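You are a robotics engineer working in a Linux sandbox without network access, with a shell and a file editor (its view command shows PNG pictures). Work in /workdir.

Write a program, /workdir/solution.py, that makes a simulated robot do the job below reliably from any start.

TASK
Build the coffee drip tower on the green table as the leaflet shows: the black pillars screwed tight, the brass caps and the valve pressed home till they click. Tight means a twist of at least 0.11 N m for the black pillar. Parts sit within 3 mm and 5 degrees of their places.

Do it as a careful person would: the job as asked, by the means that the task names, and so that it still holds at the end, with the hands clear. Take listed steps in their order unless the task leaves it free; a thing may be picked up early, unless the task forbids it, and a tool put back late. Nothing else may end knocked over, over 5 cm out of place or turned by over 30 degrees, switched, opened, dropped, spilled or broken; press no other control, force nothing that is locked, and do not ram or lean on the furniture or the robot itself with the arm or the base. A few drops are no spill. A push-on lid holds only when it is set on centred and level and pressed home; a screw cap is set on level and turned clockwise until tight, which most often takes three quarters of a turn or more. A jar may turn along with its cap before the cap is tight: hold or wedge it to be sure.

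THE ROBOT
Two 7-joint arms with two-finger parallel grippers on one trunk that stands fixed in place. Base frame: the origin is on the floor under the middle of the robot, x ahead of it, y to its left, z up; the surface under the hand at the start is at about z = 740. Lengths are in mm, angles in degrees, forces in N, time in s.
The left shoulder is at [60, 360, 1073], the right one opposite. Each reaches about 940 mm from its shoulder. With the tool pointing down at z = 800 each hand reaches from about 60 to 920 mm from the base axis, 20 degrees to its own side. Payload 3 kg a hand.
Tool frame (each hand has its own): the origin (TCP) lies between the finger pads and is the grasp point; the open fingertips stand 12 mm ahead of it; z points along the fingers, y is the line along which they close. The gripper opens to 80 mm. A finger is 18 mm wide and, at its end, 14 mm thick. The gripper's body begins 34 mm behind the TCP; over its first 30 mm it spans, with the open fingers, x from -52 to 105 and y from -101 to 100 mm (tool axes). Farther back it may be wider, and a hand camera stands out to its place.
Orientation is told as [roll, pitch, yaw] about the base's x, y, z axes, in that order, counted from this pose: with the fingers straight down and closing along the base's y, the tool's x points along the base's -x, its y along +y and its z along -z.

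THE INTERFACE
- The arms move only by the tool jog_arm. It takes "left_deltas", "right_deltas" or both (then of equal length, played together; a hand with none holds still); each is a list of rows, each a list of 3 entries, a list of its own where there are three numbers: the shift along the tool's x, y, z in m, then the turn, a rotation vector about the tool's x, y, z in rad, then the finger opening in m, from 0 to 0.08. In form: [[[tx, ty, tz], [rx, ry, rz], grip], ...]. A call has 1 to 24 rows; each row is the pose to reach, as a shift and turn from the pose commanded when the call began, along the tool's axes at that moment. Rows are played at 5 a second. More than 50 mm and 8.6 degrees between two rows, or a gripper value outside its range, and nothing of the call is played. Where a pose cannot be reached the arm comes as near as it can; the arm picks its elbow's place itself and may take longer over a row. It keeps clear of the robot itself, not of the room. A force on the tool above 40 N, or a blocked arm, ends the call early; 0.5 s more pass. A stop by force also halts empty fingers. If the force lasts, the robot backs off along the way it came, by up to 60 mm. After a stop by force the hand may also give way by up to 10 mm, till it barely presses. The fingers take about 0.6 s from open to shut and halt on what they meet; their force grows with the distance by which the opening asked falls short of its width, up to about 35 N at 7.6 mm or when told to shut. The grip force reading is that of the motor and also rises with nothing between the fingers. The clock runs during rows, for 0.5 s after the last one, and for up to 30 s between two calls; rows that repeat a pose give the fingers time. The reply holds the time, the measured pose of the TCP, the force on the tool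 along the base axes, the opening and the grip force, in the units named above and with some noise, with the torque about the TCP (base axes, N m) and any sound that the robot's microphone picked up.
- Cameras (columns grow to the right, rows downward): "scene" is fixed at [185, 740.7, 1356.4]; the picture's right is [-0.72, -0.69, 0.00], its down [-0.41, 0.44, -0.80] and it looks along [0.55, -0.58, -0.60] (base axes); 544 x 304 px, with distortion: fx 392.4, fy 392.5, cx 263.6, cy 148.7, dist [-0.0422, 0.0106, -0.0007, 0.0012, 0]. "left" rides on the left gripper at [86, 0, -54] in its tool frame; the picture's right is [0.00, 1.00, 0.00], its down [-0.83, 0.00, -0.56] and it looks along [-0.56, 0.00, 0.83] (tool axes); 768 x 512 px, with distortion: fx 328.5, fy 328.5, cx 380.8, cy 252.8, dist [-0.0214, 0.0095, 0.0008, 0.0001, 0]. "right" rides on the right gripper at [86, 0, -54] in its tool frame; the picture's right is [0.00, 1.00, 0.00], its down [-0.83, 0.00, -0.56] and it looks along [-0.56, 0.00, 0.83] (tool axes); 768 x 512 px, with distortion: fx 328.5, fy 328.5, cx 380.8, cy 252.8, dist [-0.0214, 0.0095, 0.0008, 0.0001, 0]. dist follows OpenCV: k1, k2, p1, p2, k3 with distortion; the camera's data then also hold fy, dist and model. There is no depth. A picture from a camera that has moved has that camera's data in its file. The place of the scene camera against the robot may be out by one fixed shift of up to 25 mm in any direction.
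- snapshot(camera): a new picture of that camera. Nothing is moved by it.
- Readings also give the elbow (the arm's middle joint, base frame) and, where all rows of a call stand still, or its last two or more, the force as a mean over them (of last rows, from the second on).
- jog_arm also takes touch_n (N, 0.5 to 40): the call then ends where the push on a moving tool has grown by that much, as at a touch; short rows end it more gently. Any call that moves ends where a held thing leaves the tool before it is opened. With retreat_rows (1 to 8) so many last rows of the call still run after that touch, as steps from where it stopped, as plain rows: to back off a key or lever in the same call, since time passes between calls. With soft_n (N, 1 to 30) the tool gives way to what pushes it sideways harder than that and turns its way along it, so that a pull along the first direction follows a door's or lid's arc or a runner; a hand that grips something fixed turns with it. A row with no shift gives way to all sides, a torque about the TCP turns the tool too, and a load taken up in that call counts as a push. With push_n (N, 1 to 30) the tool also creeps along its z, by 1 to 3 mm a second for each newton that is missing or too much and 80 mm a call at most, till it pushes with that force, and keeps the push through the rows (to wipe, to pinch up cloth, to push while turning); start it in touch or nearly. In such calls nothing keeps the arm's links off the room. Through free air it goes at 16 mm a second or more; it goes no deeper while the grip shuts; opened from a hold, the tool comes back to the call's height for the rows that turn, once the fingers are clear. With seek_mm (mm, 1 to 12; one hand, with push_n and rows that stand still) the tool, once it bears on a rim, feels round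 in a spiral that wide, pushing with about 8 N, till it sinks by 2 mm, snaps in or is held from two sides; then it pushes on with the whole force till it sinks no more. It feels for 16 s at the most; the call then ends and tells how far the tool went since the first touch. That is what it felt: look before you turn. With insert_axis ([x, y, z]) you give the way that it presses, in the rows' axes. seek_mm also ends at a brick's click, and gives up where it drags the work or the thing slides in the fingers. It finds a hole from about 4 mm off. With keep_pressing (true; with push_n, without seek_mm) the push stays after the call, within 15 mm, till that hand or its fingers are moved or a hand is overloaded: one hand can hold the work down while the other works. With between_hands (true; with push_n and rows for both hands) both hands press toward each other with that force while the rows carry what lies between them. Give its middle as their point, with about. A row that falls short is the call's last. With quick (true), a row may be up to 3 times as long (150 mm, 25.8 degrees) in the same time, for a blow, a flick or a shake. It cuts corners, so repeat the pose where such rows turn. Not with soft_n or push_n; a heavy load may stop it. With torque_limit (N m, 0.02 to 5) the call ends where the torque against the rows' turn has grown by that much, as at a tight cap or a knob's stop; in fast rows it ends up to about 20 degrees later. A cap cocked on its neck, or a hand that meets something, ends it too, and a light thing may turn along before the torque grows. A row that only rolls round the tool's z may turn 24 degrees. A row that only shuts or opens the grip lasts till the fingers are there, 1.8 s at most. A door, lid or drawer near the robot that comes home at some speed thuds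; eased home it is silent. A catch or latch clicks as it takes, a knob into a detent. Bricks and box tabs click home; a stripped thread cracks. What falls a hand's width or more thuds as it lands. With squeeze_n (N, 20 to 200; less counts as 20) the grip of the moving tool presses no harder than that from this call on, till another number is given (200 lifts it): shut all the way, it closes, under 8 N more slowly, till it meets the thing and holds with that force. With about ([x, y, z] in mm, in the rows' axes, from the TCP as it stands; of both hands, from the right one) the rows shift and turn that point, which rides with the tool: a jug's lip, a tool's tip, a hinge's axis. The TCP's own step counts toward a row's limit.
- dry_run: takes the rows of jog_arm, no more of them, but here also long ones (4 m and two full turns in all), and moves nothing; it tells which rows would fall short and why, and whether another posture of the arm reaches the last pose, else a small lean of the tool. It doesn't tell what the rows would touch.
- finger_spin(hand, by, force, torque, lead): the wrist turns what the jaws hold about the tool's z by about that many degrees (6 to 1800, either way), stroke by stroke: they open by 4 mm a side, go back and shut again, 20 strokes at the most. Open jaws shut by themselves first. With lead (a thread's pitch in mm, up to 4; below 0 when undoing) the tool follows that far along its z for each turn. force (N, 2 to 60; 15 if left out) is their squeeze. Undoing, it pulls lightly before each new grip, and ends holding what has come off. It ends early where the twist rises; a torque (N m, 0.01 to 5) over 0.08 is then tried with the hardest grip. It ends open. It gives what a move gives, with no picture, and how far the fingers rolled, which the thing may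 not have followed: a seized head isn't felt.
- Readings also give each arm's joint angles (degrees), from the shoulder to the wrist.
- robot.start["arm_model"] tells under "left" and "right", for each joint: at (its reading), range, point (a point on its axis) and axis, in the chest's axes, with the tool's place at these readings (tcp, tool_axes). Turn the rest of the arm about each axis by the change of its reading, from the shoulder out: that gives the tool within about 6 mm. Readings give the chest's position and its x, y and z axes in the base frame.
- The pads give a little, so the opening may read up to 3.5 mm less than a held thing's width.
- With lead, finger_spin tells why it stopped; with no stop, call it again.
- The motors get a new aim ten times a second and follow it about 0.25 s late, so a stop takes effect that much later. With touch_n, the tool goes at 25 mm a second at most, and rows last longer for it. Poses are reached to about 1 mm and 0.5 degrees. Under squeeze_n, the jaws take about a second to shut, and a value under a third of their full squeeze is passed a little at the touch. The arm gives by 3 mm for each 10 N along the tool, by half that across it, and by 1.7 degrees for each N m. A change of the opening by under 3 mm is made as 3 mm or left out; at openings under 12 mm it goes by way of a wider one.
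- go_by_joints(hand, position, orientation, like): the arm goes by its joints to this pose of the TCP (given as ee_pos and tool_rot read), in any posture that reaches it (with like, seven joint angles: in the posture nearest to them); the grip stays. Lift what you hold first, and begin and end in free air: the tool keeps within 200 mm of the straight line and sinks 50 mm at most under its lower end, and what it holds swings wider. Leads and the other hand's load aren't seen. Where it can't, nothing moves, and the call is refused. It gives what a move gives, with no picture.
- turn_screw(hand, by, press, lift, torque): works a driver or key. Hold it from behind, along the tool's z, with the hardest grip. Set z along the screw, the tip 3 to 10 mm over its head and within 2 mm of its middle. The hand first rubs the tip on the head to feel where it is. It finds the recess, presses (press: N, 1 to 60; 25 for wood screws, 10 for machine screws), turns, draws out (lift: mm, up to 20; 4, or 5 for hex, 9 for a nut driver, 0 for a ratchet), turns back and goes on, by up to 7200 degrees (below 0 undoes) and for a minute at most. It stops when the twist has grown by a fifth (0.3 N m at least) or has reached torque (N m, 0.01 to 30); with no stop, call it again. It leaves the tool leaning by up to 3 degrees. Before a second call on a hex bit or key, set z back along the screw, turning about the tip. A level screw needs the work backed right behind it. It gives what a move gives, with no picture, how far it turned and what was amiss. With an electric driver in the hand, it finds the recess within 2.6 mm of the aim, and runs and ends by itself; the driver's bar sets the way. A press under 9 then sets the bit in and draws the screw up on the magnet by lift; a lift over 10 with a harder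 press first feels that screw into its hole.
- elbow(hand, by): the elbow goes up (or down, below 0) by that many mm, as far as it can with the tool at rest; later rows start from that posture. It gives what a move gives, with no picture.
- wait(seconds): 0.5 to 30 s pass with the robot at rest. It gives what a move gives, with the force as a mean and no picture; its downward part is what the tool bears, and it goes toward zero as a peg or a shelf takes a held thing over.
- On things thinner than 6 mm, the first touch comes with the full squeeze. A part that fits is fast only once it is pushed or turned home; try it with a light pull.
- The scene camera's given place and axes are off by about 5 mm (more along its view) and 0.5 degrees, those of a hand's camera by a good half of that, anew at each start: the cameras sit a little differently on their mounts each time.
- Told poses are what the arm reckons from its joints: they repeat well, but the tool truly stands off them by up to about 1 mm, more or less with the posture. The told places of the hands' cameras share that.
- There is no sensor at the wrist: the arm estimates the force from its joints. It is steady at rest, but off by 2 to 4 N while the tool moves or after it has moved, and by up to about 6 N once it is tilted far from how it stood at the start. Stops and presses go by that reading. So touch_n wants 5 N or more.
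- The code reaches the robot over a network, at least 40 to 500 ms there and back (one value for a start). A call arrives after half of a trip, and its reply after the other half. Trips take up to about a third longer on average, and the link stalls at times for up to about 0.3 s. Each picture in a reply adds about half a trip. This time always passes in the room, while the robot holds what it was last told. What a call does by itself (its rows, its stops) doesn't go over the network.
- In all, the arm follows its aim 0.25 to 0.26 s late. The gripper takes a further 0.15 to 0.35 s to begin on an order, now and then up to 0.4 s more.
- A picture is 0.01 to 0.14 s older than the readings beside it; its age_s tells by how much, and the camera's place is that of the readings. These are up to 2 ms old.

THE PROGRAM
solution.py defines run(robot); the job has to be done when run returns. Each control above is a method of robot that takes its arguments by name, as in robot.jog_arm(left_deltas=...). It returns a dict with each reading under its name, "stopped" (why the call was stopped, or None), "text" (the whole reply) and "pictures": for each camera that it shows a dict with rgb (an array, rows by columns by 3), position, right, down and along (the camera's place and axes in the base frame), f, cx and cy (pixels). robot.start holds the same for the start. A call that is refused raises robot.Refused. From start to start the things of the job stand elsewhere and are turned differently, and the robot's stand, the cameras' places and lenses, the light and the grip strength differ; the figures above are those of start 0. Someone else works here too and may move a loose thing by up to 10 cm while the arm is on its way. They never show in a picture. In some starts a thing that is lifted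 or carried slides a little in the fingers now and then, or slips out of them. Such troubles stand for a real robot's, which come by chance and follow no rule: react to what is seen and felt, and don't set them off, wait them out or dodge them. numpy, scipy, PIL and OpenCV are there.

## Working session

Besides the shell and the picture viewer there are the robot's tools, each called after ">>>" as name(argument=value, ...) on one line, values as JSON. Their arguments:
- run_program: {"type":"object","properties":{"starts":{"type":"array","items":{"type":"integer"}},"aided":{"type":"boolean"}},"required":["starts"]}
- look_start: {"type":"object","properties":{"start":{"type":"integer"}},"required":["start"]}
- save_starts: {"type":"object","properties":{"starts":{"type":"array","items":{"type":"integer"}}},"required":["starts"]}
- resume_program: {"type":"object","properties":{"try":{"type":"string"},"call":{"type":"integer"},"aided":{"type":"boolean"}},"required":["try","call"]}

Start 0 reads:
clock: 0.0
left_ee_pos: [502.2, 287.5, 1061.9]
left_tool_rot: [0.0, 0.1, 0.1]
left_ft_force: [0.0, 0.0, 0.0]
left_ft_torque: [0.0, 0.0, 0.0]
left_finger_gap: 79.9
left_gripper_force: 0.1
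left_joint angles: [3.3, -16.5, 5.7, 137.9, 1.9, 58.6, 7.8]
left_elbow: [49.0, 353.2, 1399.1]
right_ee_pos: [582.6, -181.7, 1012.3]
right_tool_rot: [0.0, 0.0, 0.0]
right_ft_force: [0.0, 0.0, 0.0]
right_ft_torque: [0.0, 0.0, 0.0]
right_finger_gap: 79.9
right_gripper_force: 0.0
right_joint angles: [13.9, 4.4, 5.0, 122.2, -0.5, 53.4, 19.2]
right_elbow: [161.0, -327.0, 1381.9]
chest position: [-0.0, -0.1, 1073.0]
chest axes: [[1.0, 0.0, 0.0], [0.0, 1.0, 0.0], [0.0, 0.0, 1.0]]
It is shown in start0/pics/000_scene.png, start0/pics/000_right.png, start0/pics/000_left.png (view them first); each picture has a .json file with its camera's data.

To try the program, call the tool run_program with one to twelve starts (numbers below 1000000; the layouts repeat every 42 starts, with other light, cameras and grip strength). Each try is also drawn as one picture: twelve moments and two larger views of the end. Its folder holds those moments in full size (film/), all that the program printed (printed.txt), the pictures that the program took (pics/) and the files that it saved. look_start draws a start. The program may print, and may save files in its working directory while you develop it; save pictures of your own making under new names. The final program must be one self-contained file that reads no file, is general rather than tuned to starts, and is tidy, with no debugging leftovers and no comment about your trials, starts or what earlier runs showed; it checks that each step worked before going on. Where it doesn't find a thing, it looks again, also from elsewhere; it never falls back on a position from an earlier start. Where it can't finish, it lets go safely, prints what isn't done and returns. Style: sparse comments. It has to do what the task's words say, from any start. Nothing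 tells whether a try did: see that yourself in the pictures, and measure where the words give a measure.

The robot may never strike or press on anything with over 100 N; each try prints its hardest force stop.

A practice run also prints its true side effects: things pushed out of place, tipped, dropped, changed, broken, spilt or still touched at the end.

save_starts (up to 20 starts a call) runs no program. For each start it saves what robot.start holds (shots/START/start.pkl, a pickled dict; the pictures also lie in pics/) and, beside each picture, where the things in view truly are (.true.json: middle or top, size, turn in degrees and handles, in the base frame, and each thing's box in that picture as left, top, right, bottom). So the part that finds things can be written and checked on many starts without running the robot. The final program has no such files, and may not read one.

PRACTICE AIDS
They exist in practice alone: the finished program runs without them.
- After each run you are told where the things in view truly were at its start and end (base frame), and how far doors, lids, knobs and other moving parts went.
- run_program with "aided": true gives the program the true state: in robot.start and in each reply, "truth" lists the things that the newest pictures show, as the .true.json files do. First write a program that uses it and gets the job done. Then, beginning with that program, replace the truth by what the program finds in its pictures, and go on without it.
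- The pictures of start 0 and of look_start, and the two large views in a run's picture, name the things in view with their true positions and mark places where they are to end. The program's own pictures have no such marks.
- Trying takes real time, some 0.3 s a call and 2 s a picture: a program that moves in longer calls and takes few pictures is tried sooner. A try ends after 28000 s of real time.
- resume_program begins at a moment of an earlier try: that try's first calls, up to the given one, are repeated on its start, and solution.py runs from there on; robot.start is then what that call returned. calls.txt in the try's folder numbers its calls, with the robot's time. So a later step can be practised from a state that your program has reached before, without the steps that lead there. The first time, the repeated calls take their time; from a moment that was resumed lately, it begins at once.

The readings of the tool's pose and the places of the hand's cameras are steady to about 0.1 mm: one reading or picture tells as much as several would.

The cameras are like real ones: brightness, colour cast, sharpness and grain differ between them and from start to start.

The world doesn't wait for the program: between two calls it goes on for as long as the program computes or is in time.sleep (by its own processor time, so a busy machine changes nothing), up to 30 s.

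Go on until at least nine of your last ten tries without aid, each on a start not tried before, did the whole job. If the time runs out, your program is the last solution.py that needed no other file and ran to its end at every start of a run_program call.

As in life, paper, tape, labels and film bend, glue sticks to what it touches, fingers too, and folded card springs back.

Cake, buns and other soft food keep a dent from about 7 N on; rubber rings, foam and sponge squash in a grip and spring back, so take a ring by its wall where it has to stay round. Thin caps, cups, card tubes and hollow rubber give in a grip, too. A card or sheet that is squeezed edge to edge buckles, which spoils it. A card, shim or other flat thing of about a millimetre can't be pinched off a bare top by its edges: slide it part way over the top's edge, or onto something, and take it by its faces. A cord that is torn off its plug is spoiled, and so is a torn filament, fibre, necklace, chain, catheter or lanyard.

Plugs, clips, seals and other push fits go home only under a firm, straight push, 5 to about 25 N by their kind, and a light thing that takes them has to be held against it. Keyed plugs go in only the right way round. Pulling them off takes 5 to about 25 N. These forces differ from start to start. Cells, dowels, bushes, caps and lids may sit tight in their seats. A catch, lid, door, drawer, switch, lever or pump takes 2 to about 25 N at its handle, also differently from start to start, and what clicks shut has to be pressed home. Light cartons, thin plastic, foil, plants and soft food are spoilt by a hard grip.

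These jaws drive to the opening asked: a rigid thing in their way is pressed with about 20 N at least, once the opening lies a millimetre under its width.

```bash
cd /workdir; ls -laR . | head -50; nproc; free -g; python3 -c "import numpy, scipy, cv2, PIL; print(numpy.__version__, scipy.__version__, cv2.__version__, PIL.__version__)"; python3 --version
```

```text
.:
total 16
drwxr-xr-x  4 agent agent 4096 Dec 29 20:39 .
drwxr-xr-x 22 root  root  4096 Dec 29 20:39 ..
drwxr-xr-x  2 agent agent 4096 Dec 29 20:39 pics
drwxr-xr-x  3 agent agent 4096 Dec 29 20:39 start0

./pics:
total 8
drwxr-xr-x 2 agent agent 4096 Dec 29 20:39 .
drwxr-xr-x 4 agent agent 4096 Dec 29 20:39 ..

./start0:
total 12
drwxr-xr-x 3 agent agent 4096 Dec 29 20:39 .
drwxr-xr-x 4 agent agent 4096 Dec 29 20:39 ..
drwxr-xr-x 2 agent agent 4096 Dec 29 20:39 pics

./start0/pics:
total 1296
drwxr-xr-x 2 agent agent   4096 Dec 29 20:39 .
drwxr-xr-x 3 agent agent   4096 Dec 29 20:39 ..
-rw-r--r-- 1 agent agent    269 Jan  1  1970 000_left.json
-rw-r--r-- 1 agent agent 524919 Jan  1  1970 000_left.png
-rw-r--r-- 1 agent agent    273 Jan  1  1970 000_right.json
-rw-r--r-- 1 agent agent 495482 Jan  1  1970 000_right.png
-rw-r--r-- 1 agent agent    276 Jan  1  1970 000_scene.json
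-rw-r--r-- 1 agent agent 282214 Jan  1  1970 000_scene.png
2
               total        used        free      shared  buff/cache   available
Mem:               3           0           3           0           0           3
Swap:              0           0           0
2.3.5 1.16.1 4.12.0 12.3.0
Python 3.13.15
```

View /workdir/start0/pics/000_scene.png

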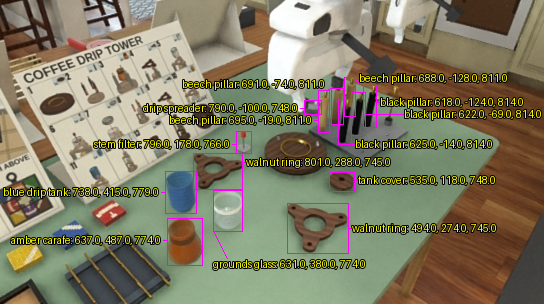

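View /workdir/start0/pics/000_right.png

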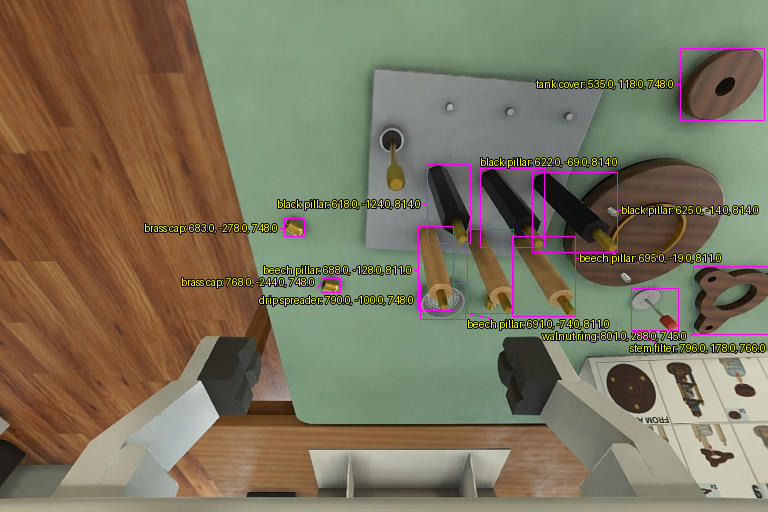

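View /workdir/start0/pics/000_left.png

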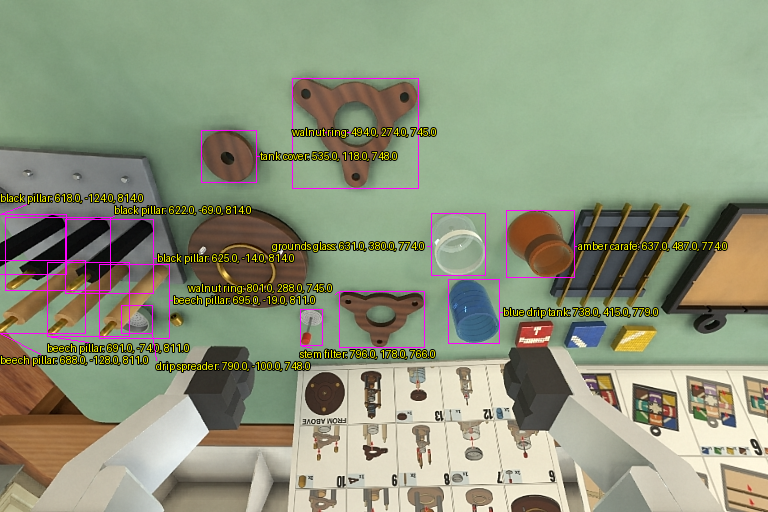

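>>> save_starts(starts=[0,1,2,3,4,5,6,7,8,9,10,11,12,13,14,15,16,17,18,19])

```text
shots/0: start.pkl, pics/000_scene.true.json, pics/000_right.true.json, pics/000_left.true.json
shots/1: start.pkl, pics/000_scene.true.json, pics/000_right.true.json, pics/000_left.true.json
shots/2: start.pkl, pics/000_scene.true.json, pics/000_right.true.json, pics/000_left.true.json
shots/3: start.pkl, pics/000_scene.true.json, pics/000_right.true.json, pics/000_left.true.json
shots/4: start.pkl, pics/000_scene.true.json, pics/000_right.true.json, pics/000_left.true.json
shots/5: start.pkl, pics/000_scene.true.json, pics/000_right.true.json, pics/000_left.true.json
shots/6: start.pkl, pics/000_scene.true.json, pics/000_right.true.json, pics/000_left.true.json
shots/7: start.pkl, pics/000_scene.true.json, pics/000_right.true.json, pics/000_left.true.json
shots/8: start.pkl, pics/000_scene.true.json, pics/000_right.true.json, pics/000_left.true.json
shots/9: start.pkl, pics/000_scene.true.json, pics/000_right.true.json, pics/000_left.true.json
shots/10: start.pkl, pics/000_scene.true.json, pics/000_right.true.json, pics/000_left.true.json
shots/11: start.pkl, pics/000_scene.true.json, pics/000_right.true.json, pics/000_left.true.json
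shots/12: start.pkl, pics/000_scene.true.json, pics/000_right.true.json, pics/000_left.true.json
shots/13: start.pkl, pics/000_scene.true.json, pics/000_right.true.json, pics/000_left.true.json
shots/14: start.pkl, pics/000_scene.true.json, pics/000_right.true.json, pics/000_left.true.json
shots/15: start.pkl, pics/000_scene.true.json, pics/000_right.true.json, pics/000_left.true.json
shots/16: start.pkl, pics/000_scene.true.json, pics/000_right.true.json, pics/000_left.true.json
shots/17: start.pkl, pics/000_scene.true.json, pics/000_right.true.json, pics/000_left.true.json
shots/18: start.pkl, pics/000_scene.true.json, pics/000_right.true.json, pics/000_left.true.json
shots/19: start.pkl, pics/000_scene.true.json, pics/000_right.true.json, pics/000_left.true.json
```

```bash
cd /workdir; cat start0/pics/*.json; ls -R shots | head -30
```

```text
{"position": [416.5, 287.5, 1116.2], "right": [-0.001, 1.0, -0.0015], "down": [0.828, 0.0017, 0.5606], "along": [0.5606, -0.0007, -0.828], "f": 328.5, "cx": 380.8, "cy": 252.8, "fy": 328.5, "dist": [-0.0214, 0.0095, 0.0008, 0.0001, 0], "model": "radial", "age_s": 0.04}{"position": [496.1, -182.4, 1066.3], "right": [-0.0003, 1.0, -0.0011], "down": [0.8272, 0.001, 0.5619], "along": [0.5619, -0.0007, -0.8272], "f": 328.5, "cx": 380.8, "cy": 252.8, "fy": 328.5, "dist": [-0.0214, 0.0095, 0.0008, 0.0001, 0], "model": "radial", "age_s": 0.016}{"position": [185.0, 740.7, 1356.4], "right": [-0.7245, -0.6893, 0.0], "down": [-0.4141, 0.4352, -0.7994], "along": [0.5511, -0.5791, -0.6008], "f": 392.4, "cx": 263.6, "cy": 148.7, "fy": 392.5, "dist": [-0.0422, 0.0106, -0.0007, 0.0012, 0], "model": "radial", "age_s": 0.112}shots:
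0
1
10
11
12
13
14
15
16
17
18
19
2
3
4
5
6
7
8
9

shots/0:
pics
start.pkl

shots/0/pics:
000_left.json
000_left.png
000_left.true.json
```

```bash
cd /workdir; cat shots/0/pics/000_left.true.json; echo; echo; cat shots/0/pics/000_right.true.json; echo; python3 -c "
import pickle
s=pickle.load(open('shots/0/start.pkl','rb'))
for k,v in s.items():
    if k=='pictures':
        for c,p in v.items(): print(c,{a:(b.shape if hasattr(b,'shape') else b) for a,b in p.items()})
    else: print(k,repr(v))
"
```

```text
{"time_s": 0.0, "things": [{"name": "beech pillar", "centre": [695.0, -19.0, 811.0], "size": [21.0, 21.0, 119.0], "yaw": -94.0, "tilt": 0, "foot_top_z": [752.0, 871.0], "box": [99, 264, 169, 338]}, {"name": "beech pillar", "centre": [691.0, -74.0, 811.0], "size": [21.0, 21.0, 119.0], "yaw": -94.0, "tilt": 0, "foot_top_z": [752.0, 871.0], "box": [47, 262, 129, 336]}, {"name": "beech pillar", "centre": [688.0, -128.0, 811.0], "size": [21.0, 21.0, 119.0], "yaw": -94.0, "tilt": 0, "foot_top_z": [752.0, 871.0], "box": [-5, 260, 85, 333]}, {"name": "walnut ring", "centre": [494.0, 274.0, 745.0], "size": [127.0, 114.0, 10.0], "yaw": 28.0, "tilt": 0, "foot_top_z": [740.0, 750.0], "box": [292, 78, 418, 188]}, {"name": "walnut ring", "centre": [801.0, 288.0, 745.0], "size": [127.0, 114.0, 10.0], "yaw": -92.0, "tilt": 0, "foot_top_z": [740.0, 750.0], "box": [339, 291, 424, 347]}, {"name": "amber carafe", "centre": [637.0, 487.0, 774.0], "size": [64.0, 64.0, 68.0], "yaw": -18.0, "tilt": 0, "foot_top_z": [740.0, 808.0], "box": [506, 210, 574, 277]}, {"name": "grounds glass", "centre": [631.0, 380.0, 774.0], "size": [56.0, 56.0, 68.0], "yaw": 113.0, "tilt": 0, "foot_top_z": [740.0, 808.0], "box": [431, 213, 485, 275]}, {"name": "blue drip tank", "centre": [738.0, 415.0, 779.0],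 "size": [56.0, 56.0, 78.0], "yaw": 90.0, "tilt": 0, "foot_top_z": [740.0, 818.0], "box": [448, 279, 499, 343]}, {"name": "stem filter", "centre": [796.0, 178.0, 766.0], "size": [36.0, 36.0, 53.0], "yaw": -166.0, "tilt": 0, "foot_top_z": [740.0, 793.0], "box": [300, 309, 322, 345]}, {"name": "drip spreader", "centre": [790.0, -100.0, 748.0], "size": [56.0, 56.0, 17.0], "yaw": -30.0, "tilt": 0, "foot_top_z": [740.0, 757.0], "box": [121, 305, 152, 333]}, {"name": "tank cover", "centre": [535.0, 118.0, 748.0], "size": [56.0, 56.0, 17.0], "yaw": -176.0, "tilt": 0, "foot_top_z": [740.0, 757.0], "box": [201, 130, 256, 182]}, {"name": "black pillar", "centre": [625.0, -14.0, 814.0], "size": [19.0, 22.0, 124.0], "yaw": -94.0, "tilt": 0, "foot_top_z": [752.0, 876.0], "box": [65, 219, 153, 293]}, {"name": "brass cap", "centre": [768.0, -244.0, 748.0], "size": [16.0, 16.0, 20.0], "yaw": 59.0, "tilt": 101, "foot_top_z": [738.0, 758.0]}, {"name": "black pillar", "centre": [622.0, -69.0, 814.0], "size": [19.0, 22.0, 124.0], "yaw": -94.0, "tilt": 0, "foot_top_z": [752.0, 876.0], "box": [5, 217, 110, 290]}, {"name": "brass cap", "centre": [683.0, -278.0, 748.0], "size": [16.0, 16.0, 20.0], "yaw": 47.0, "tilt": 101, "foot_top_z": [738.0, 758.0]}, {"name": "black pillar", "centre": [618.0, -124.0, 814.0], "size": [19.0, 22.0, 124.0], "yaw": -94.0, "tilt": 0, "foot_top_z": [752.0, 876.0], "box": [-11, 214, 66, 274]}]}

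{"time_s": 0.0, "things": [{"name": "beech pillar", "centre": [695.0, -19.0, 811.0], "size": [21.0, 21.0, 119.0], "yaw": -94.0, "tilt": 0, "foot_top_z": [752.0, 871.0], "box": [512, 236, 575, 316]}, {"name": "beech pillar", "centre": [691.0, -74.0, 811.0], "size": [21.0, 21.0, 119.0], "yaw": -94.0, "tilt": 0, "foot_top_z": [752.0, 871.0], "box": [467, 229, 513, 313]}, {"name": "beech pillar", "centre": [688.0, -128.0, 811.0], "size": [21.0, 21.0, 119.0], "yaw": -94.0, "tilt": 0, "foot_top_z": [752.0, 871.0], "box": [418, 226, 453, 310]}, {"name": "walnut ring", "centre": [494.0, 274.0, 745.0], "size": [127.0, 114.0, 10.0], "yaw": 28.0, "tilt": 0, "foot_top_z": [740.0, 750.0]}, {"name": "walnut ring", "centre": [801.0, 288.0, 745.0], "size": [127.0, 114.0, 10.0], "yaw": -92.0, "tilt": 0, "foot_top_z": [740.0, 750.0], "box": [693, 266, 773, 334]}, {"name": "amber carafe", "centre": [637.0, 487.0, 774.0], "size": [64.0, 64.0, 68.0], "yaw": -18.0, "tilt": 0, "foot_top_z": [740.0, 808.0]}, {"name": "grounds glass", "centre": [631.0, 380.0, 774.0], "size": [56.0, 56.0, 68.0], "yaw": 113.0, "tilt": 0, "foot_top_z": [740.0, 808.0]}, {"name": "blue drip tank", "centre": [738.0, 415.0, 779.0], "size": [56.0, 56.0, 78.0], "yaw": 90.0, "tilt": 0, "foot_top_z": [740.0, 818.0]}, {"name": "stem filter", "centre": [796.0, 178.0, 766.0], "size": [36.0, 36.0, 53.0], "yaw": -166.0, "tilt": 0, "foot_top_z": [740.0, 793.0], "box": [631, 288, 678, 330]}, {"name": "drip spreader", "centre": [790.0, -100.0, 748.0], "size": [56.0, 56.0, 17.0], "yaw": -30.0, "tilt": 0, "foot_top_z": [740.0, 757.0], "box": [420, 283, 465, 319]}, {"name": "tank cover", "centre": [535.0, 118.0, 748.0], "size": [56.0, 56.0, 17.0], "yaw": -176.0, "tilt": 0, "foot_top_z": [740.0, 757.0], "box": [680, 48, 764, 120]}, {"name":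 "black pillar", "centre": [625.0, -14.0, 814.0], "size": [19.0, 22.0, 124.0], "yaw": -94.0, "tilt": 0, "foot_top_z": [752.0, 876.0], "box": [532, 172, 617, 252]}, {"name": "brass cap", "centre": [768.0, -244.0, 748.0], "size": [16.0, 16.0, 20.0], "yaw": 59.0, "tilt": 101, "foot_top_z": [738.0, 758.0], "box": [321, 278, 340, 292]}, {"name": "black pillar", "centre": [622.0, -69.0, 814.0], "size": [19.0, 22.0, 124.0], "yaw": -94.0, "tilt": 0, "foot_top_z": [752.0, 876.0], "box": [480, 168, 544, 247]}, {"name": "brass cap", "centre": [683.0, -278.0, 748.0], "size": [16.0, 16.0, 20.0], "yaw": 47.0, "tilt": 101, "foot_top_z": [738.0, 758.0], "box": [284, 218, 304, 236]}, {"name": "black pillar", "centre": [618.0, -124.0, 814.0], "size": [19.0, 22.0, 124.0], "yaw": -94.0, "tilt": 0, "foot_top_z": [752.0, 876.0], "box": [427, 164, 470, 243]}]}
stopped None
text 'clock: 0.0\nleft_ee_pos: [502.2, 287.5, 1061.9]\nleft_tool_rot: [0.0, 0.1, 0.1]\nleft_ft_force: [0.0, 0.0, 0.0]\nleft_ft_torque: [0.0, 0.0, 0.0]\nleft_finger_gap: 79.9\nleft_gripper_force: 0.1\nleft_joint angles: [3.3, -16.5, 5.7, 137.9, 1.9, 58.6, 7.8]\nleft_elbow: [49.0, 353.2, 1399.1]\nright_ee_pos: [582.6, -181.7, 1012.3]\nright_tool_rot: [0.0, 0.0, 0.0]\nright_ft_force: [0.0, 0.0, 0.0]\nright_ft_torque: [0.0, 0.0, 0.0]\nright_finger_gap: 79.9\nright_gripper_force: 0.0\nright_joint angles: [13.9, 4.4, 5.0, 122.2, -0.5, 53.4, 19.2]\nright_elbow: [161.0, -327.0, 1381.9]\nchest position: [-0.0, -0.1, 1073.0]\nchest axes: [[1.0, 0.0, 0.0], [0.0, 1.0, 0.0], [0.0, 0.0, 1.0]]'
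clock 0.0
left_ee_pos [502.2, 287.5, 1061.9]
left_tool_rot [0.0, 0.1, 0.1]
left_ft_force [0.0, 0.0, 0.0]
left_ft_torque [0.0, 0.0, 0.0]
left_finger_gap 79.9
left_gripper_force 0.1
left_joint angles [3.3, -16.5, 5.7, 137.9, 1.9, 58.6, 7.8]
left_elbow [49.0, 353.2, 1399.1]
right_ee_pos [582.6, -181.7, 1012.3]
right_tool_rot [0.0, 0.0, 0.0]
right_ft_force [0.0, 0.0, 0.0]
right_ft_torque [0.0, 0.0, 0.0]
right_finger_gap 79.9
right_gripper_force 0.0
right_joint angles [13.9, 4.4, 5.0, 122.2, -0.5, 53.4, 19.2]
right_elbow [161.0, -327.0, 1381.9]
chest position [-0.0, -0.1, 1073.0]
chest axes [[1.0, 0.0, 0.0], [0.0, 1.0, 0.0], [0.0, 0.0, 1.0]]
scene {'position': (3,), 'right': (3,), 'down': (3,), 'along': (3,), 'f': 392.4, 'cx': 263.6, 'cy': 148.7, 'fy': 392.5, 'dist': (5,), 'model': 'radial', 'age_s': 0.112, 'rgb': (304, 544, 3)}
right {'position': (3,), 'right': (3,), 'down': (3,), 'along': (3,), 'f': 328.5, 'cx': 380.8, 'cy': 252.8, 'fy': 328.5, 'dist': (5,), 'model': 'radial', 'age_s': 0.016, 'rgb': (512, 768, 3)}
left {'position': (3,), 'right': (3,), 'down': (3,), 'along': (3,), 'f': 328.5, 'cx': 380.8, 'cy': 252.8, 'fy': 328.5, 'dist': (5,), 'model': 'radial', 'age_s': 0.04, 'rgb': (512, 768, 3)}
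arm_model {'left': {'at': [3.35, -16.46, 5.66, 137.9, 1.91, 58.57, 7.84], 'range': [[-164.0, 164.0], [-99.0, 99.0], [-164.0, 164.0], [6.0, 174.0], [-164.0, 164.0], [-33.0, 179.0], [-209.0, 119.0]], 'point': [[60.0, 360.0, 0.0], [60.0, 360.0, 0.0], [-29.4, 365.2, 303.0], [48.7, 352.5, 326.3], [415.4, 299.6, 195.9], [415.4, 299.6, 195.9], [502.5, 287.6, 88.8]], 'axis': [[0.0, 0.0, -1.0], [0.0584, 0.9983, 0.0], [0.2829, -0.0166, -0.959], [0.1525, 0.9879, 0.0279], [-0.8447, 0.1156, 0.5226], [0.1354, 0.9908, -0.0005], [0.0014, 0.0003, 1.0]], 'slides': [False, False, False, False, False, False, False], 'tcp': [502.3, 287.6, -11.2], 'tool_axes': [[-1.0, -0.0011, 0.0014], [-0.0011, 1.0, -0.0003], [-0.0014, -0.0003, -1.0]]}, 'right': {'at': [13.93, 4.4, 4.97, 122.17, -0.47, 53.43, 19.16], 'range': [[-164.0, 164.0], [-99.0, 99.0], [-164.0, 164.0], [6.0, 174.0], [-164.0, 164.0], [-33.0, 179.0], [-209.0, 119.0]], 'point': [[60.0, -360.0, 0.0], [60.0, -360.0, 0.0], [83.5, -354.2, 315.1], [161.4, -327.5, 308.8], [499.3, -210.7, 146.3], [499.3, -210.7, 146.3], [582.5, -181.8, 39.3]], 'axis': [[0.0, 0.0, 1.0], [-0.2408, 0.9706, 0.0], [0.0745, 0.0185, 0.9971], [-0.3238, 0.9461, 0.0067], [0.7587, 0.2638, -0.5956], [-0.3284, 0.9445, 0.0001], [0.0001, 0.0002, -1.0]], 'slides': [False, False, False, False, False, False, False], 'tcp': [582.5, -181.7, -60.7], 'tool_axes': [[-1.0, -0.0002, -0.0001], [-0.0002, 1.0, 0.0002], [0.0001, 0.0002, -1.0]]}}
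```

```bash
cd /workdir; mkdir -p tmp; python3 -c "
import cv2
for c in ['scene','left','right']:
    im=cv2.imread(f'shots/0/pics/000_{c}.png'); s=3 if c=='scene' else 2
    cv2.imwrite(f'tmp/{c}.png',cv2.resize(im,None,fx=s,fy=s,interpolation=cv2.INTER_CUBIC))
"
```

```text
(no output)
```

View /workdir/tmp/scene.png

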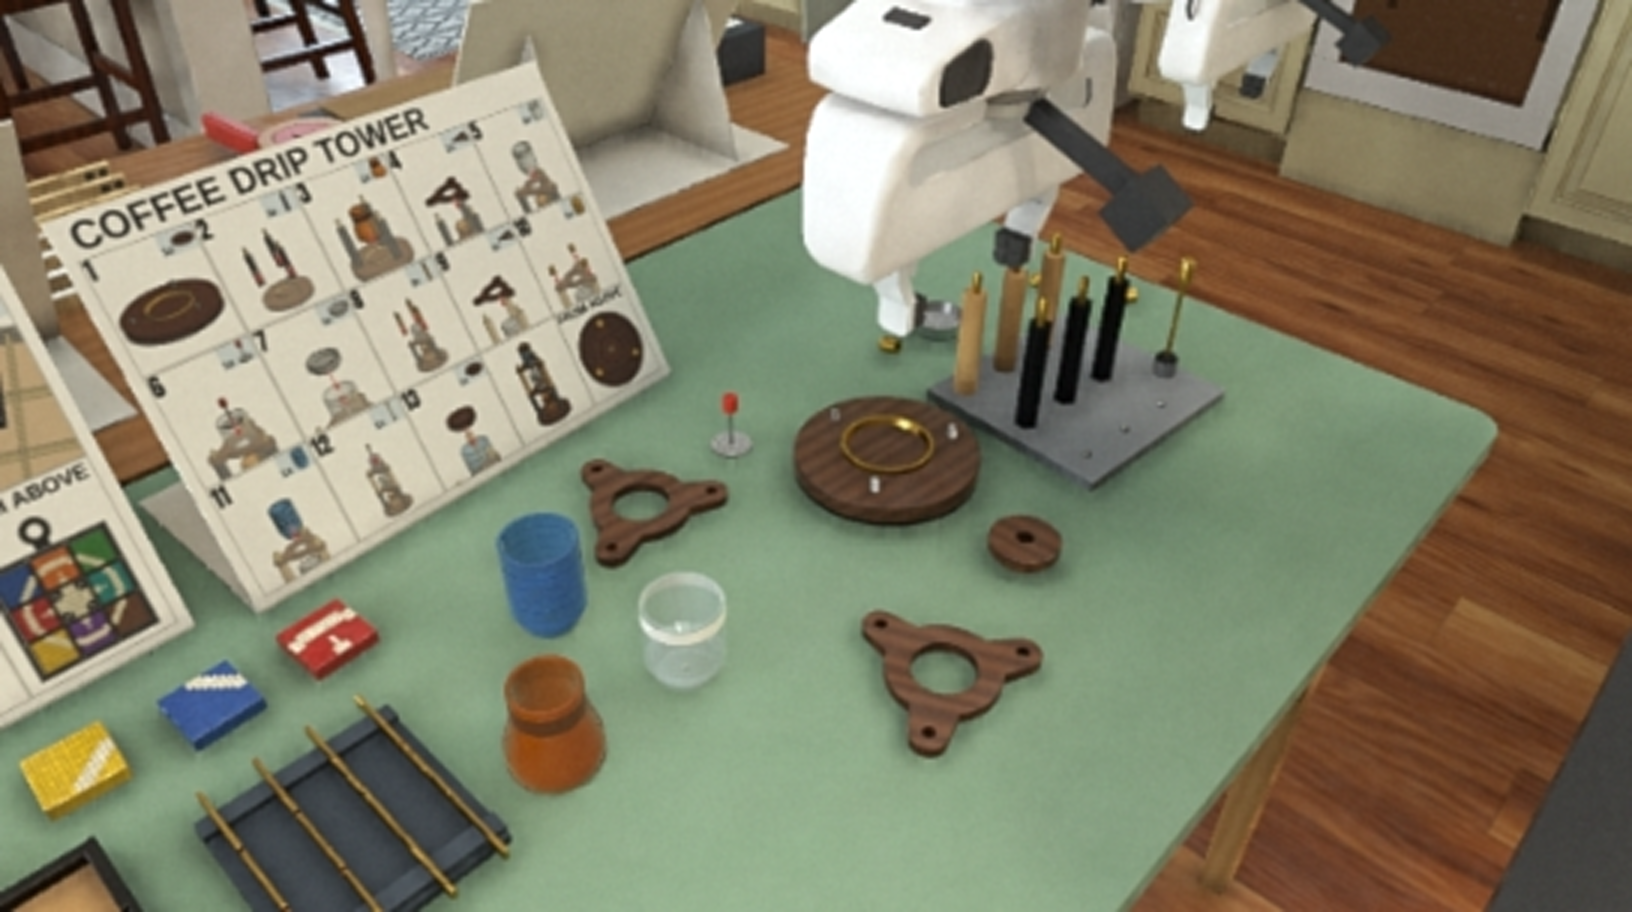

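```bash
cd /workdir; python3 -c "
import cv2, numpy as np
for name,rng in [('a',range(0,12)),('b',range(12,20))]:
    ims=[cv2.imread(f'shots/{i}/pics/000_scene.png') for i in rng]
    for i,im in zip(rng,ims): cv2.putText(im,str(i),(5,25),0,0.9,(0,0,255),2)
    while len(ims)%3: ims.append(np.zeros_like(ims[0]))
    cv2.imwrite(f'tmp/m{name}.png',np.vstack([np.hstack(ims[i:i+3]) for i in range(0,len(ims),3)]))
"
```

```text
(no output)
```

View /workdir/tmp/ma.png

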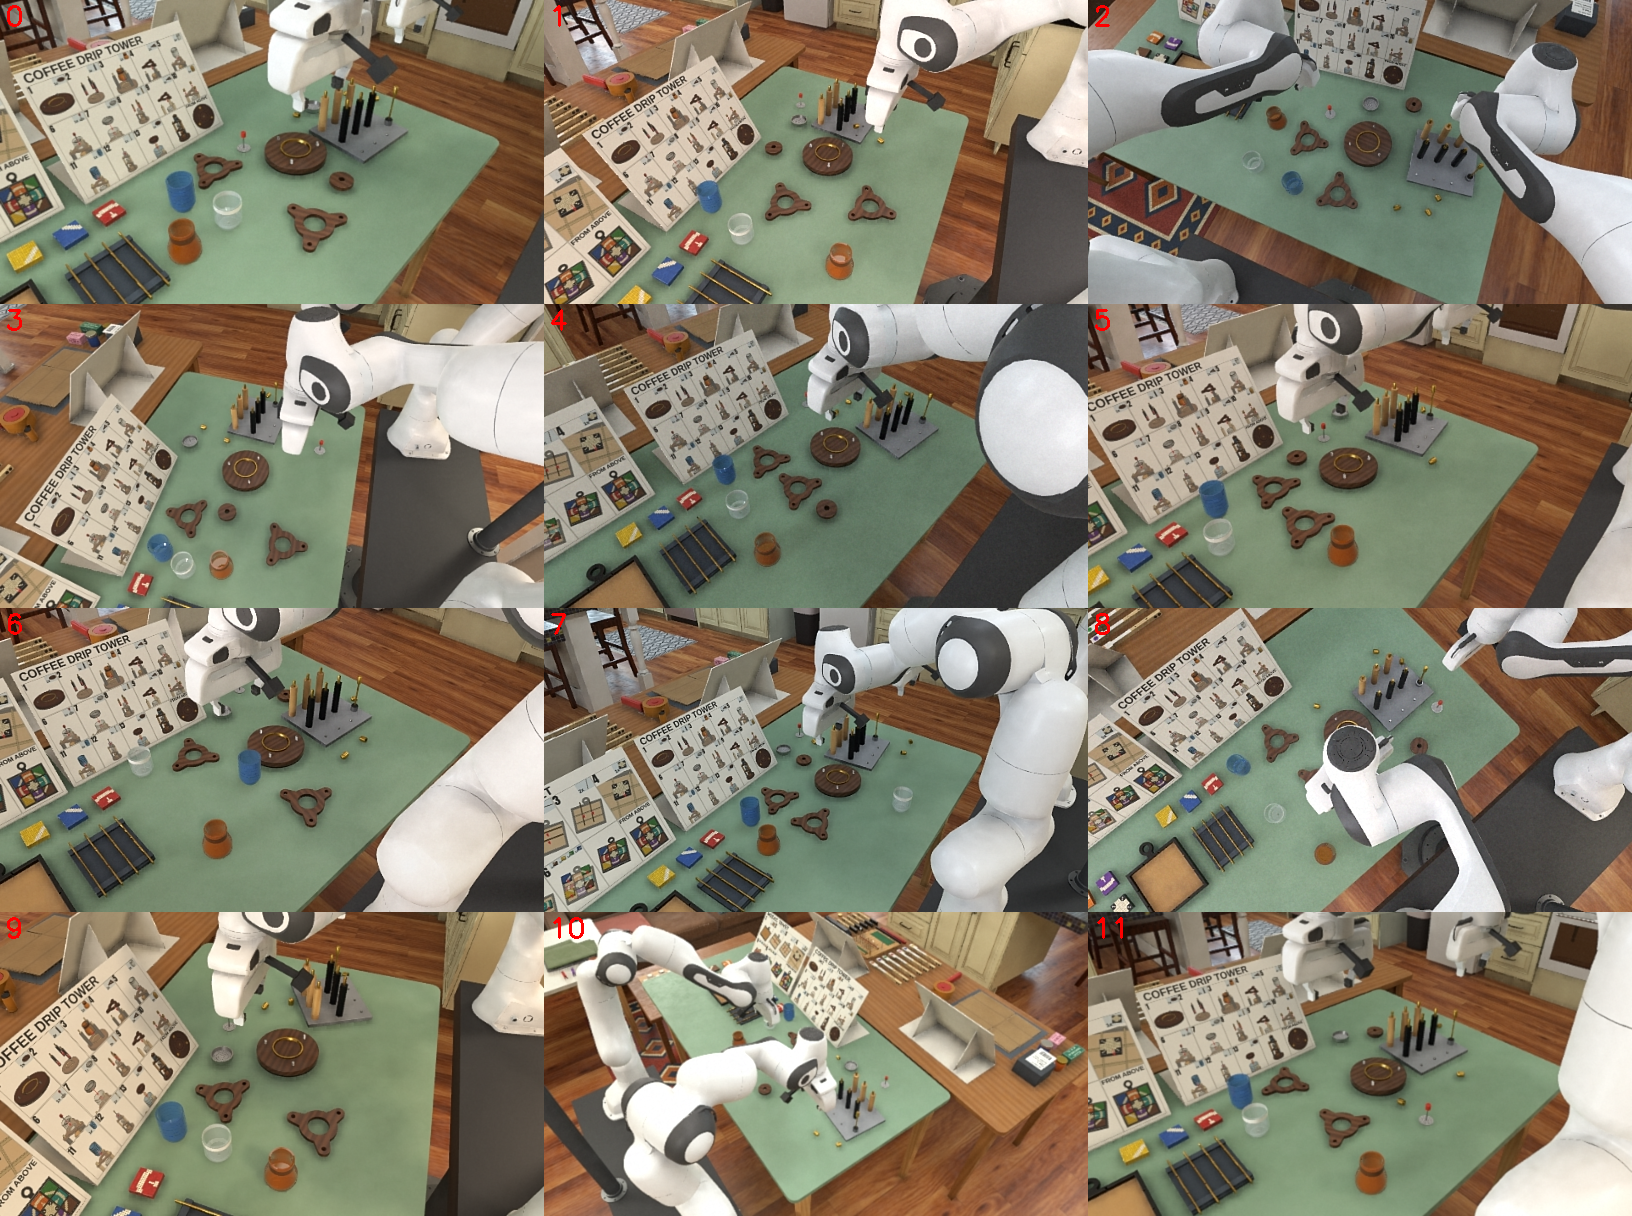

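>>> save_starts(starts=[20,21,22,23,24,25,26,27,28,29,30,31,32,33,34,35,36,37,38,39])

```text
shots/20: start.pkl, pics/000_scene.true.json, pics/000_right.true.json, pics/000_left.true.json
shots/21: start.pkl, pics/000_scene.true.json, pics/000_right.true.json, pics/000_left.true.json
shots/22: start.pkl, pics/000_scene.true.json, pics/000_right.true.json, pics/000_left.true.json
shots/23: start.pkl, pics/000_scene.true.json, pics/000_right.true.json, pics/000_left.true.json
shots/24: start.pkl, pics/000_scene.true.json, pics/000_right.true.json, pics/000_left.true.json
shots/25: start.pkl, pics/000_scene.true.json, pics/000_right.true.json, pics/000_left.true.json
shots/26: start.pkl, pics/000_scene.true.json, pics/000_right.true.json, pics/000_left.true.json
shots/27: start.pkl, pics/000_scene.true.json, pics/000_right.true.json, pics/000_left.true.json
shots/28: start.pkl, pics/000_scene.true.json, pics/000_right.true.json, pics/000_left.true.json
shots/29: start.pkl, pics/000_scene.true.json, pics/000_right.true.json, pics/000_left.true.json
shots/30: start.pkl, pics/000_scene.true.json, pics/000_right.true.json, pics/000_left.true.json
shots/31: start.pkl, pics/000_scene.true.json, pics/000_right.true.json, pics/000_left.true.json
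shots/32: start.pkl, pics/000_scene.true.json, pics/000_right.true.json, pics/000_left.true.json
shots/33: start.pkl, pics/000_scene.true.json, pics/000_right.true.json, pics/000_left.true.json
shots/34: start.pkl, pics/000_scene.true.json, pics/000_right.true.json, pics/000_left.true.json
shots/35: start.pkl, pics/000_scene.true.json, pics/000_right.true.json, pics/000_left.true.json
shots/36: start.pkl, pics/000_scene.true.json, pics/000_right.true.json, pics/000_left.true.json
shots/37: start.pkl, pics/000_scene.true.json, pics/000_right.true.json, pics/000_left.true.json
shots/38: start.pkl, pics/000_scene.true.json, pics/000_right.true.json, pics/000_left.true.json
shots/39: start.pkl, pics/000_scene.true.json, pics/000_right.true.json, pics/000_left.true.json
```

>>> save_starts(starts=[40,41])

```text
shots/40: start.pkl, pics/000_scene.true.json, pics/000_right.true.json, pics/000_left.true.json
shots/41: start.pkl, pics/000_scene.true.json, pics/000_right.true.json, pics/000_left.true.json
```

```bash
cd /workdir; cat > tmp/tab.py <<'E'
import json,glob,pickle,numpy as np,collections
import matplotlib
E
python3 -c "import matplotlib" ; python3 -c "import torch"; python3 -c "import sklearn"; python3 -c "import mujoco"; which gcc g++; pip list 2>/dev/null | head -50
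cat > tmp/tab.py <<'E'
import json,glob,pickle,numpy as np,collections
allp=collections.defaultdict(list)
for i in range(42):
    T={}
    for f in glob.glob(f'shots/{i}/pics/*.true.json'):
        for t in json.load(open(f))['things']:
            T[(t['name'],tuple(t['centre']))]=t
    s=pickle.load(open(f'shots/{i}/start.pkl','rb'))
    print(i,len(T),s['left_ee_pos'],s['left_tool_rot'],s['right_ee_pos'],s['right_tool_rot'],s['chest position'])
    for (n,c),t in T.items(): allp[n].append(list(c)+[t['tilt'],t['foot_top_z'][0]]+t['size'])
for n,v in allp.items():
    v=np.array(v); print(n,len(v),v.min(0),v.max(0))
E
python3 tmp/tab.py
```

```text
0 16 [502.2, 287.5, 1061.9] [0.0, 0.1, 0.1] [582.6, -181.7, 1012.3] [0.0, 0.0, 0.0] [-0.0, -0.1, 1073.0]
1 16 [510.1, 126.4, 1010.8] [0.0, 0.0, 0.1] [611.7, -271.2, 1045.2] [0.0, 0.1, -0.1] [0.1, -0.0, 1072.9]
2 16 [568.1, 322.5, 1067.7] [0.0, 0.0, 0.0] [639.4, -178.9, 1027.0] [0.0, 0.0, 0.0] [0.1, -0.1, 1073.1]
3 16 [408.8, 39.9, 1075.8] [0.1, 0.0, 0.0] [460.7, -378.1, 1052.6] [0.1, 0.0, 0.0] [-0.1, 0.3, 1072.8]
4 16 [537.6, 103.2, 1027.9] [0.0, 0.0, 0.1] [501.0, -335.5, 1021.0] [0.0, 0.0, 0.0] [0.1, 0.1, 1072.9]
5 16 [604.2, 267.7, 1011.5] [0.0, 0.0, -0.1] [573.6, -191.3, 1055.2] [0.0, 0.0, 0.1] [0.1, -0.1, 1073.0]
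6 16 [497.9, 351.7, 1042.1] [0.0, 0.0, 0.0] [408.3, -594.8, 1053.9] [0.3, -0.2, -0.2] [0.0, 0.0, 1073.0]
7 16 [536.3, 140.5, 1020.9] [0.0, 0.0, 0.0] [500.4, -287.8, 1002.0] [0.0, 0.0, 0.0] [0.1, 0.2, 1073.1]
8 16 [472.6, 228.4, 1064.7] [0.0, 0.0, 0.0] [534.3, -221.0, 1015.6] [0.0, 0.0, 0.0] [0.1, -0.2, 1073.0]
9 16 [612.1, 177.0, 1020.2] [0.0, 0.0, 0.0] [523.4, -247.9, 1032.5] [0.0, 0.0, 0.0] [0.1, -0.1, 1072.9]
10 16 [597.5, 221.0, 994.8] [0.0, 0.0, 0.0] [506.1, -237.4, 1031.1] [0.0, 0.0, 0.0] [-0.1, -0.1, 1072.9]
11 16 [609.9, 231.2, 1070.3] [0.0, 0.0, -0.1] [527.1, -153.5, 1045.0] [0.1, 0.0, 0.0] [-0.0, 0.1, 1072.9]
12 16 [549.0, 290.6, 1020.5] [0.0, 0.1, 0.1] [516.7, -185.0, 1088.6] [0.0, 0.1, 0.0] [0.1, -0.3, 1072.9]
13 16 [642.9, 182.9, 1041.7] [0.0, 0.0, 0.0] [509.2, -308.9, 1009.5] [0.0, 0.0, 0.0] [-0.1, 0.1, 1073.0]
14 16 [546.4, 241.2, 993.0] [0.1, 0.0, -0.5] [649.0, -163.2, 1072.3] [0.0, 0.0, 0.0] [0.1, -0.1, 1073.2]
15 16 [538.8, 347.8, 1005.8] [0.0, 0.0, 0.0] [514.8, -97.7, 1072.3] [0.0, 0.0, 0.0] [-0.2, 0.1, 1073.0]
16 16 [607.6, 262.7, 1074.5] [0.0, 0.0, 0.0] [479.1, -188.4, 1082.1] [0.0, 0.0, 0.0] [-0.0, -0.1, 1073.1]
17 16 [520.9, 139.3, 1069.9] [0.0, 0.0, 0.0] [303.3, -702.1, 988.4] [0.0, 0.0, 0.0] [0.1, 0.1, 1072.9]
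18 16 [489.3, 169.2, 1045.1] [0.0, -0.1, -0.1] [488.7, -263.8, 986.0] [0.1, -0.1, -0.2] [0.1, -0.0, 1072.9]
19 16 [437.5, 274.6, 1065.1] [0.1, -0.3, -0.1] [540.2, -225.1, 993.0] [0.0, 0.0, 0.0] [0.1, -0.0, 1072.9]
20 16 [487.5, 220.2, 985.4] [0.0, 0.0, 0.0] [601.3, -271.7, 1047.7] [0.0, 0.0, 0.0] [-0.2, -0.1, 1072.9]
21 16 [441.1, 282.8, 1027.5] [0.0, 0.0, 0.0] [587.6, -226.9, 1057.3] [0.1, 0.1, 0.0] [-0.0, 0.0, 1073.0]
22 16 [620.5, 207.7, 1002.8] [0.0, 0.0, 0.1] [346.5, -666.9, 991.2] [0.1, 0.1, 0.0] [0.0, 0.2, 1073.1]
23 16 [604.1, 294.7, 994.3] [0.0, 0.0, 0.0] [525.5, -213.1, 1000.0] [0.0, 0.1, 0.0] [-0.1, 0.0, 1073.0]
24 16 [605.9, 194.7, 1007.1] [0.0, 0.0, 0.0] [568.8, -250.6, 1071.8] [0.0, 0.0, -0.1] [-0.1, -0.1, 1073.0]
25 16 [546.9, 197.3, 996.7] [0.1, 0.0, -0.2] [545.7, -318.5, 1092.6] [0.0, 0.0, 0.0] [0.0, 0.1, 1073.1]
26 16 [495.9, 299.8, 1019.2] [0.0, 0.0, 0.0] [632.6, -125.5, 1074.9] [0.0, 0.0, 0.0] [-0.1, -0.1, 1073.0]
27 16 [629.7, 181.0, 1047.5] [0.0, 0.0, 0.0] [545.0, -245.6, 1011.2] [0.0, 0.1, 0.0] [-0.1, 0.1, 1073.1]
28 16 [539.3, 111.8, 1085.4] [-0.1, 0.0, 0.1] [549.0, -322.2, 1079.5] [0.0, 0.0, 0.0] [0.1, 0.2, 1072.9]
29 16 [616.0, 268.9, 1091.1] [0.1, 0.0, -0.1] [646.7, -192.7, 1088.9] [0.0, 0.0, 0.0] [0.1, 0.0, 1073.0]
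30 16 [488.9, 185.2, 1012.9] [0.0, 0.0, -0.1] [586.5, -268.0, 1018.8] [0.0, 0.0, 0.0] [0.0, 0.0, 1073.1]
31 16 [572.6, 218.5, 1084.7] [0.0, 0.0, 0.0] [506.9, -306.7, 1046.6] [0.1, -0.1, 0.0] [-0.0, -0.1, 1073.1]
32 16 [418.9, 298.8, 985.2] [0.0, -0.1, 0.0] [615.9, -37.8, 1081.7] [0.0, 0.0, 0.0] [0.1, -0.0, 1073.0]
33 16 [557.1, 150.7, 1016.4] [0.0, 0.0, -0.1] [497.6, -304.7, 1081.8] [0.0, -0.1, 0.0] [0.0, -0.0, 1072.9]
34 16 [519.8, 125.9, 1062.4] [0.0, 0.0, 0.0] [561.4, -274.8, 990.0] [0.0, 0.0, 0.0] [0.0, -0.1, 1072.9]
35 16 [660.7, 164.8, 1015.0] [0.0, 0.0, 0.0] [427.6, -359.9, 1019.0] [0.0, 0.1, 0.0] [-0.0, -0.2, 1073.1]
36 16 [598.2, 180.6, 1023.2] [0.0, -0.2, 0.0] [582.2, -261.7, 1026.9] [0.0, 0.0, -0.1] [0.1, -0.0, 1073.0]
37 16 [516.7, 259.3, 1064.6] [-0.1, 0.1, 0.0] [617.0, -314.0, 1061.2] [0.0, 0.0, 0.0] [0.0, -0.0, 1073.0]
38 16 [664.0, 138.0, 1027.6] [0.0, 0.0, 0.0] [480.0, -248.6, 1068.4] [0.0, 0.0, 0.0] [-0.0, 0.0, 1072.8]
39 16 [629.4, 113.7, 988.4] [0.0, 0.0, -0.1] [503.2, -318.1, 1068.7] [0.0, 0.0, 0.0] [0.0, -0.3, 1073.0]
40 16 [568.0, 111.2, 1059.8] [0.0, 0.0, 0.1] [576.9, -385.3, 1042.0] [0.0, 0.0, 0.0] [-0.0, 0.1, 1072.9]
41 16 [571.7, 135.1, 1070.0] [0.0, 0.0, 0.0] [419.7, -344.7, 1016.8] [0.0, 0.0, 0.0] [-0.1, -0.0, 1073.0]
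beech pillar 126 [ 539. -333.  811.    0.  752.   21.   21.  119.] [800.  39. 811.   0. 752.  21.  21. 119.]
walnut ring 84 [339.  15. 745.   0. 740. 127. 114.  10.] [850. 390. 745.   0. 740. 127. 114.  10.]
amber carafe 42 [317. 131. 774.   0. 740.  64.  64.  68.] [637. 544. 774.   0. 740.  64.  64.  68.]
grounds glass 42 [345. -43. 774.   0. 740.  56.  56.  68.] [841. 571. 774.   0. 740.  56.  56.  68.]
blue drip tank 42 [351. 160. 779.   0. 740.  56.  56.  78.] [865. 536. 779.   0. 740.  56.  56.  78.]
stem filter 42 [ 309. -386.  766.    0.  740.   36.   36.   53.] [927. 270. 766.   0. 740.  36.  36.  53.]
drip spreader 42 [ 398. -304.  748.    0.  740.   56.   56.   17.] [921. 194. 748.   0. 740.  56.  56.  17.]
tank cover 42 [ 414. -323.  748.    0.  740.   56.   56.   17.] [882. 195. 748.   0. 740.  56.  56.  17.]
black pillar 126 [ 474. -338.  814.    0.  752.   19.   22.  124.] [730.  50. 814.   0. 752.  19.  22. 124.]
brass cap 83 [ 422. -443.  748.  100.  735.   16.   16.   20.] [895. 306. 760. 101. 750.  16.  16.  20.]
drip valve 1 [ 565. -286.  812.    0.  755.   18.   18.  115.] [ 565. -286.  812.    0.  755.   18.   18.  115.]Traceback (most recent call last):
  File "<string>", line 1, in <module>
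    import matplotlib
ModuleNotFoundError: No module named 'matplotlib'
Traceback (most recent call last):
  File "<string>", line 1, in <module>
    import torch
ModuleNotFoundError: No module named 'torch'
Traceback (most recent call last):
  File "<string>", line 1, in <module>
    import sklearn
ModuleNotFoundError: No module named 'sklearn'
which: no gcc in (/usr/local/sbin:/usr/local/bin:/usr/sbin:/usr/bin:/sbin:/bin)
which: no g++ in (/usr/local/sbin:/usr/local/bin:/usr/sbin:/usr/bin:/sbin:/bin)
```

```bash
cd /workdir; cat > lib0.py <<'E'
import numpy as np, cv2, math
from scipy.spatial.transform import Rotation as Rot
R0=np.diag([-1.,1,-1])
def rpy(r,p,y): return Rot.from_euler('xyz',[r,p,y],degrees=True).as_matrix()@R0
class Bot:
    def __init__(s,robot):
        s.r=robot; s.last=dict(robot.start); s.grip={h:min(80,robot.start[h+'_finger_gap']) for h in('left','right')}
    def pose(s,h): return np.array(s.last[h+'_ee_pos'],float),rpy(*s.last[h+'_tool_rot'])
    def take(s,res):
        s.last.update({k:v for k,v in res.items()}); return res
    def move(s,h,p=None,R=None,g=None,step=45,ang=8,**kw):
        p0,Ra=s.pose(h)
        p=p0 if p is None else np.array(p,float); R=Ra if R is None else R
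        if g is not None: s.grip[h]=g
        n=max(1,math.ceil(np.linalg.norm(p-p0)/step),math.ceil(np.degrees(Rot.from_matrix(Ra.T@R).magnitude())/ang))
        while n>0:
            p0,Ra=s.pose(h); k=min(n,24)
            d=Ra.T@(p-p0)/1000; w=Rot.from_matrix(Ra.T@R).as_rotvec()
            rows=[[list(d*(i+1)/n),list(w*(i+1)/n),s.grip[h]/1000] for i in range(k)]
            res=s.take(s.r.jog_arm(**{h+'_deltas':rows},**kw)); n-=k
            if res['stopped']: print('STOP',res['stopped']); break
        return res
    def snap(s,h):
        return s.r.snapshot(camera=h)
E
cat lib0.py > solution.py; cat >> solution.py <<'E'
def run(robot):
    b=Bot(robot)
    r=b.move('left',[720,330,1000],rpy(0,-25,0)); print(r['text']); print(r.keys(), r['pictures'].keys())
    r=b.snap('left'); print(r['text']); print(r.keys(), r['pictures'].keys())
    for y in (450,330,210):
        for z in (1000,900):
            r=b.move('left',[800,y,z],rpy(0,-28,0)); print(r['left_ee_pos'],r['left_tool_rot'])
            b.snap('left')
E
```

```text
(no output)
```

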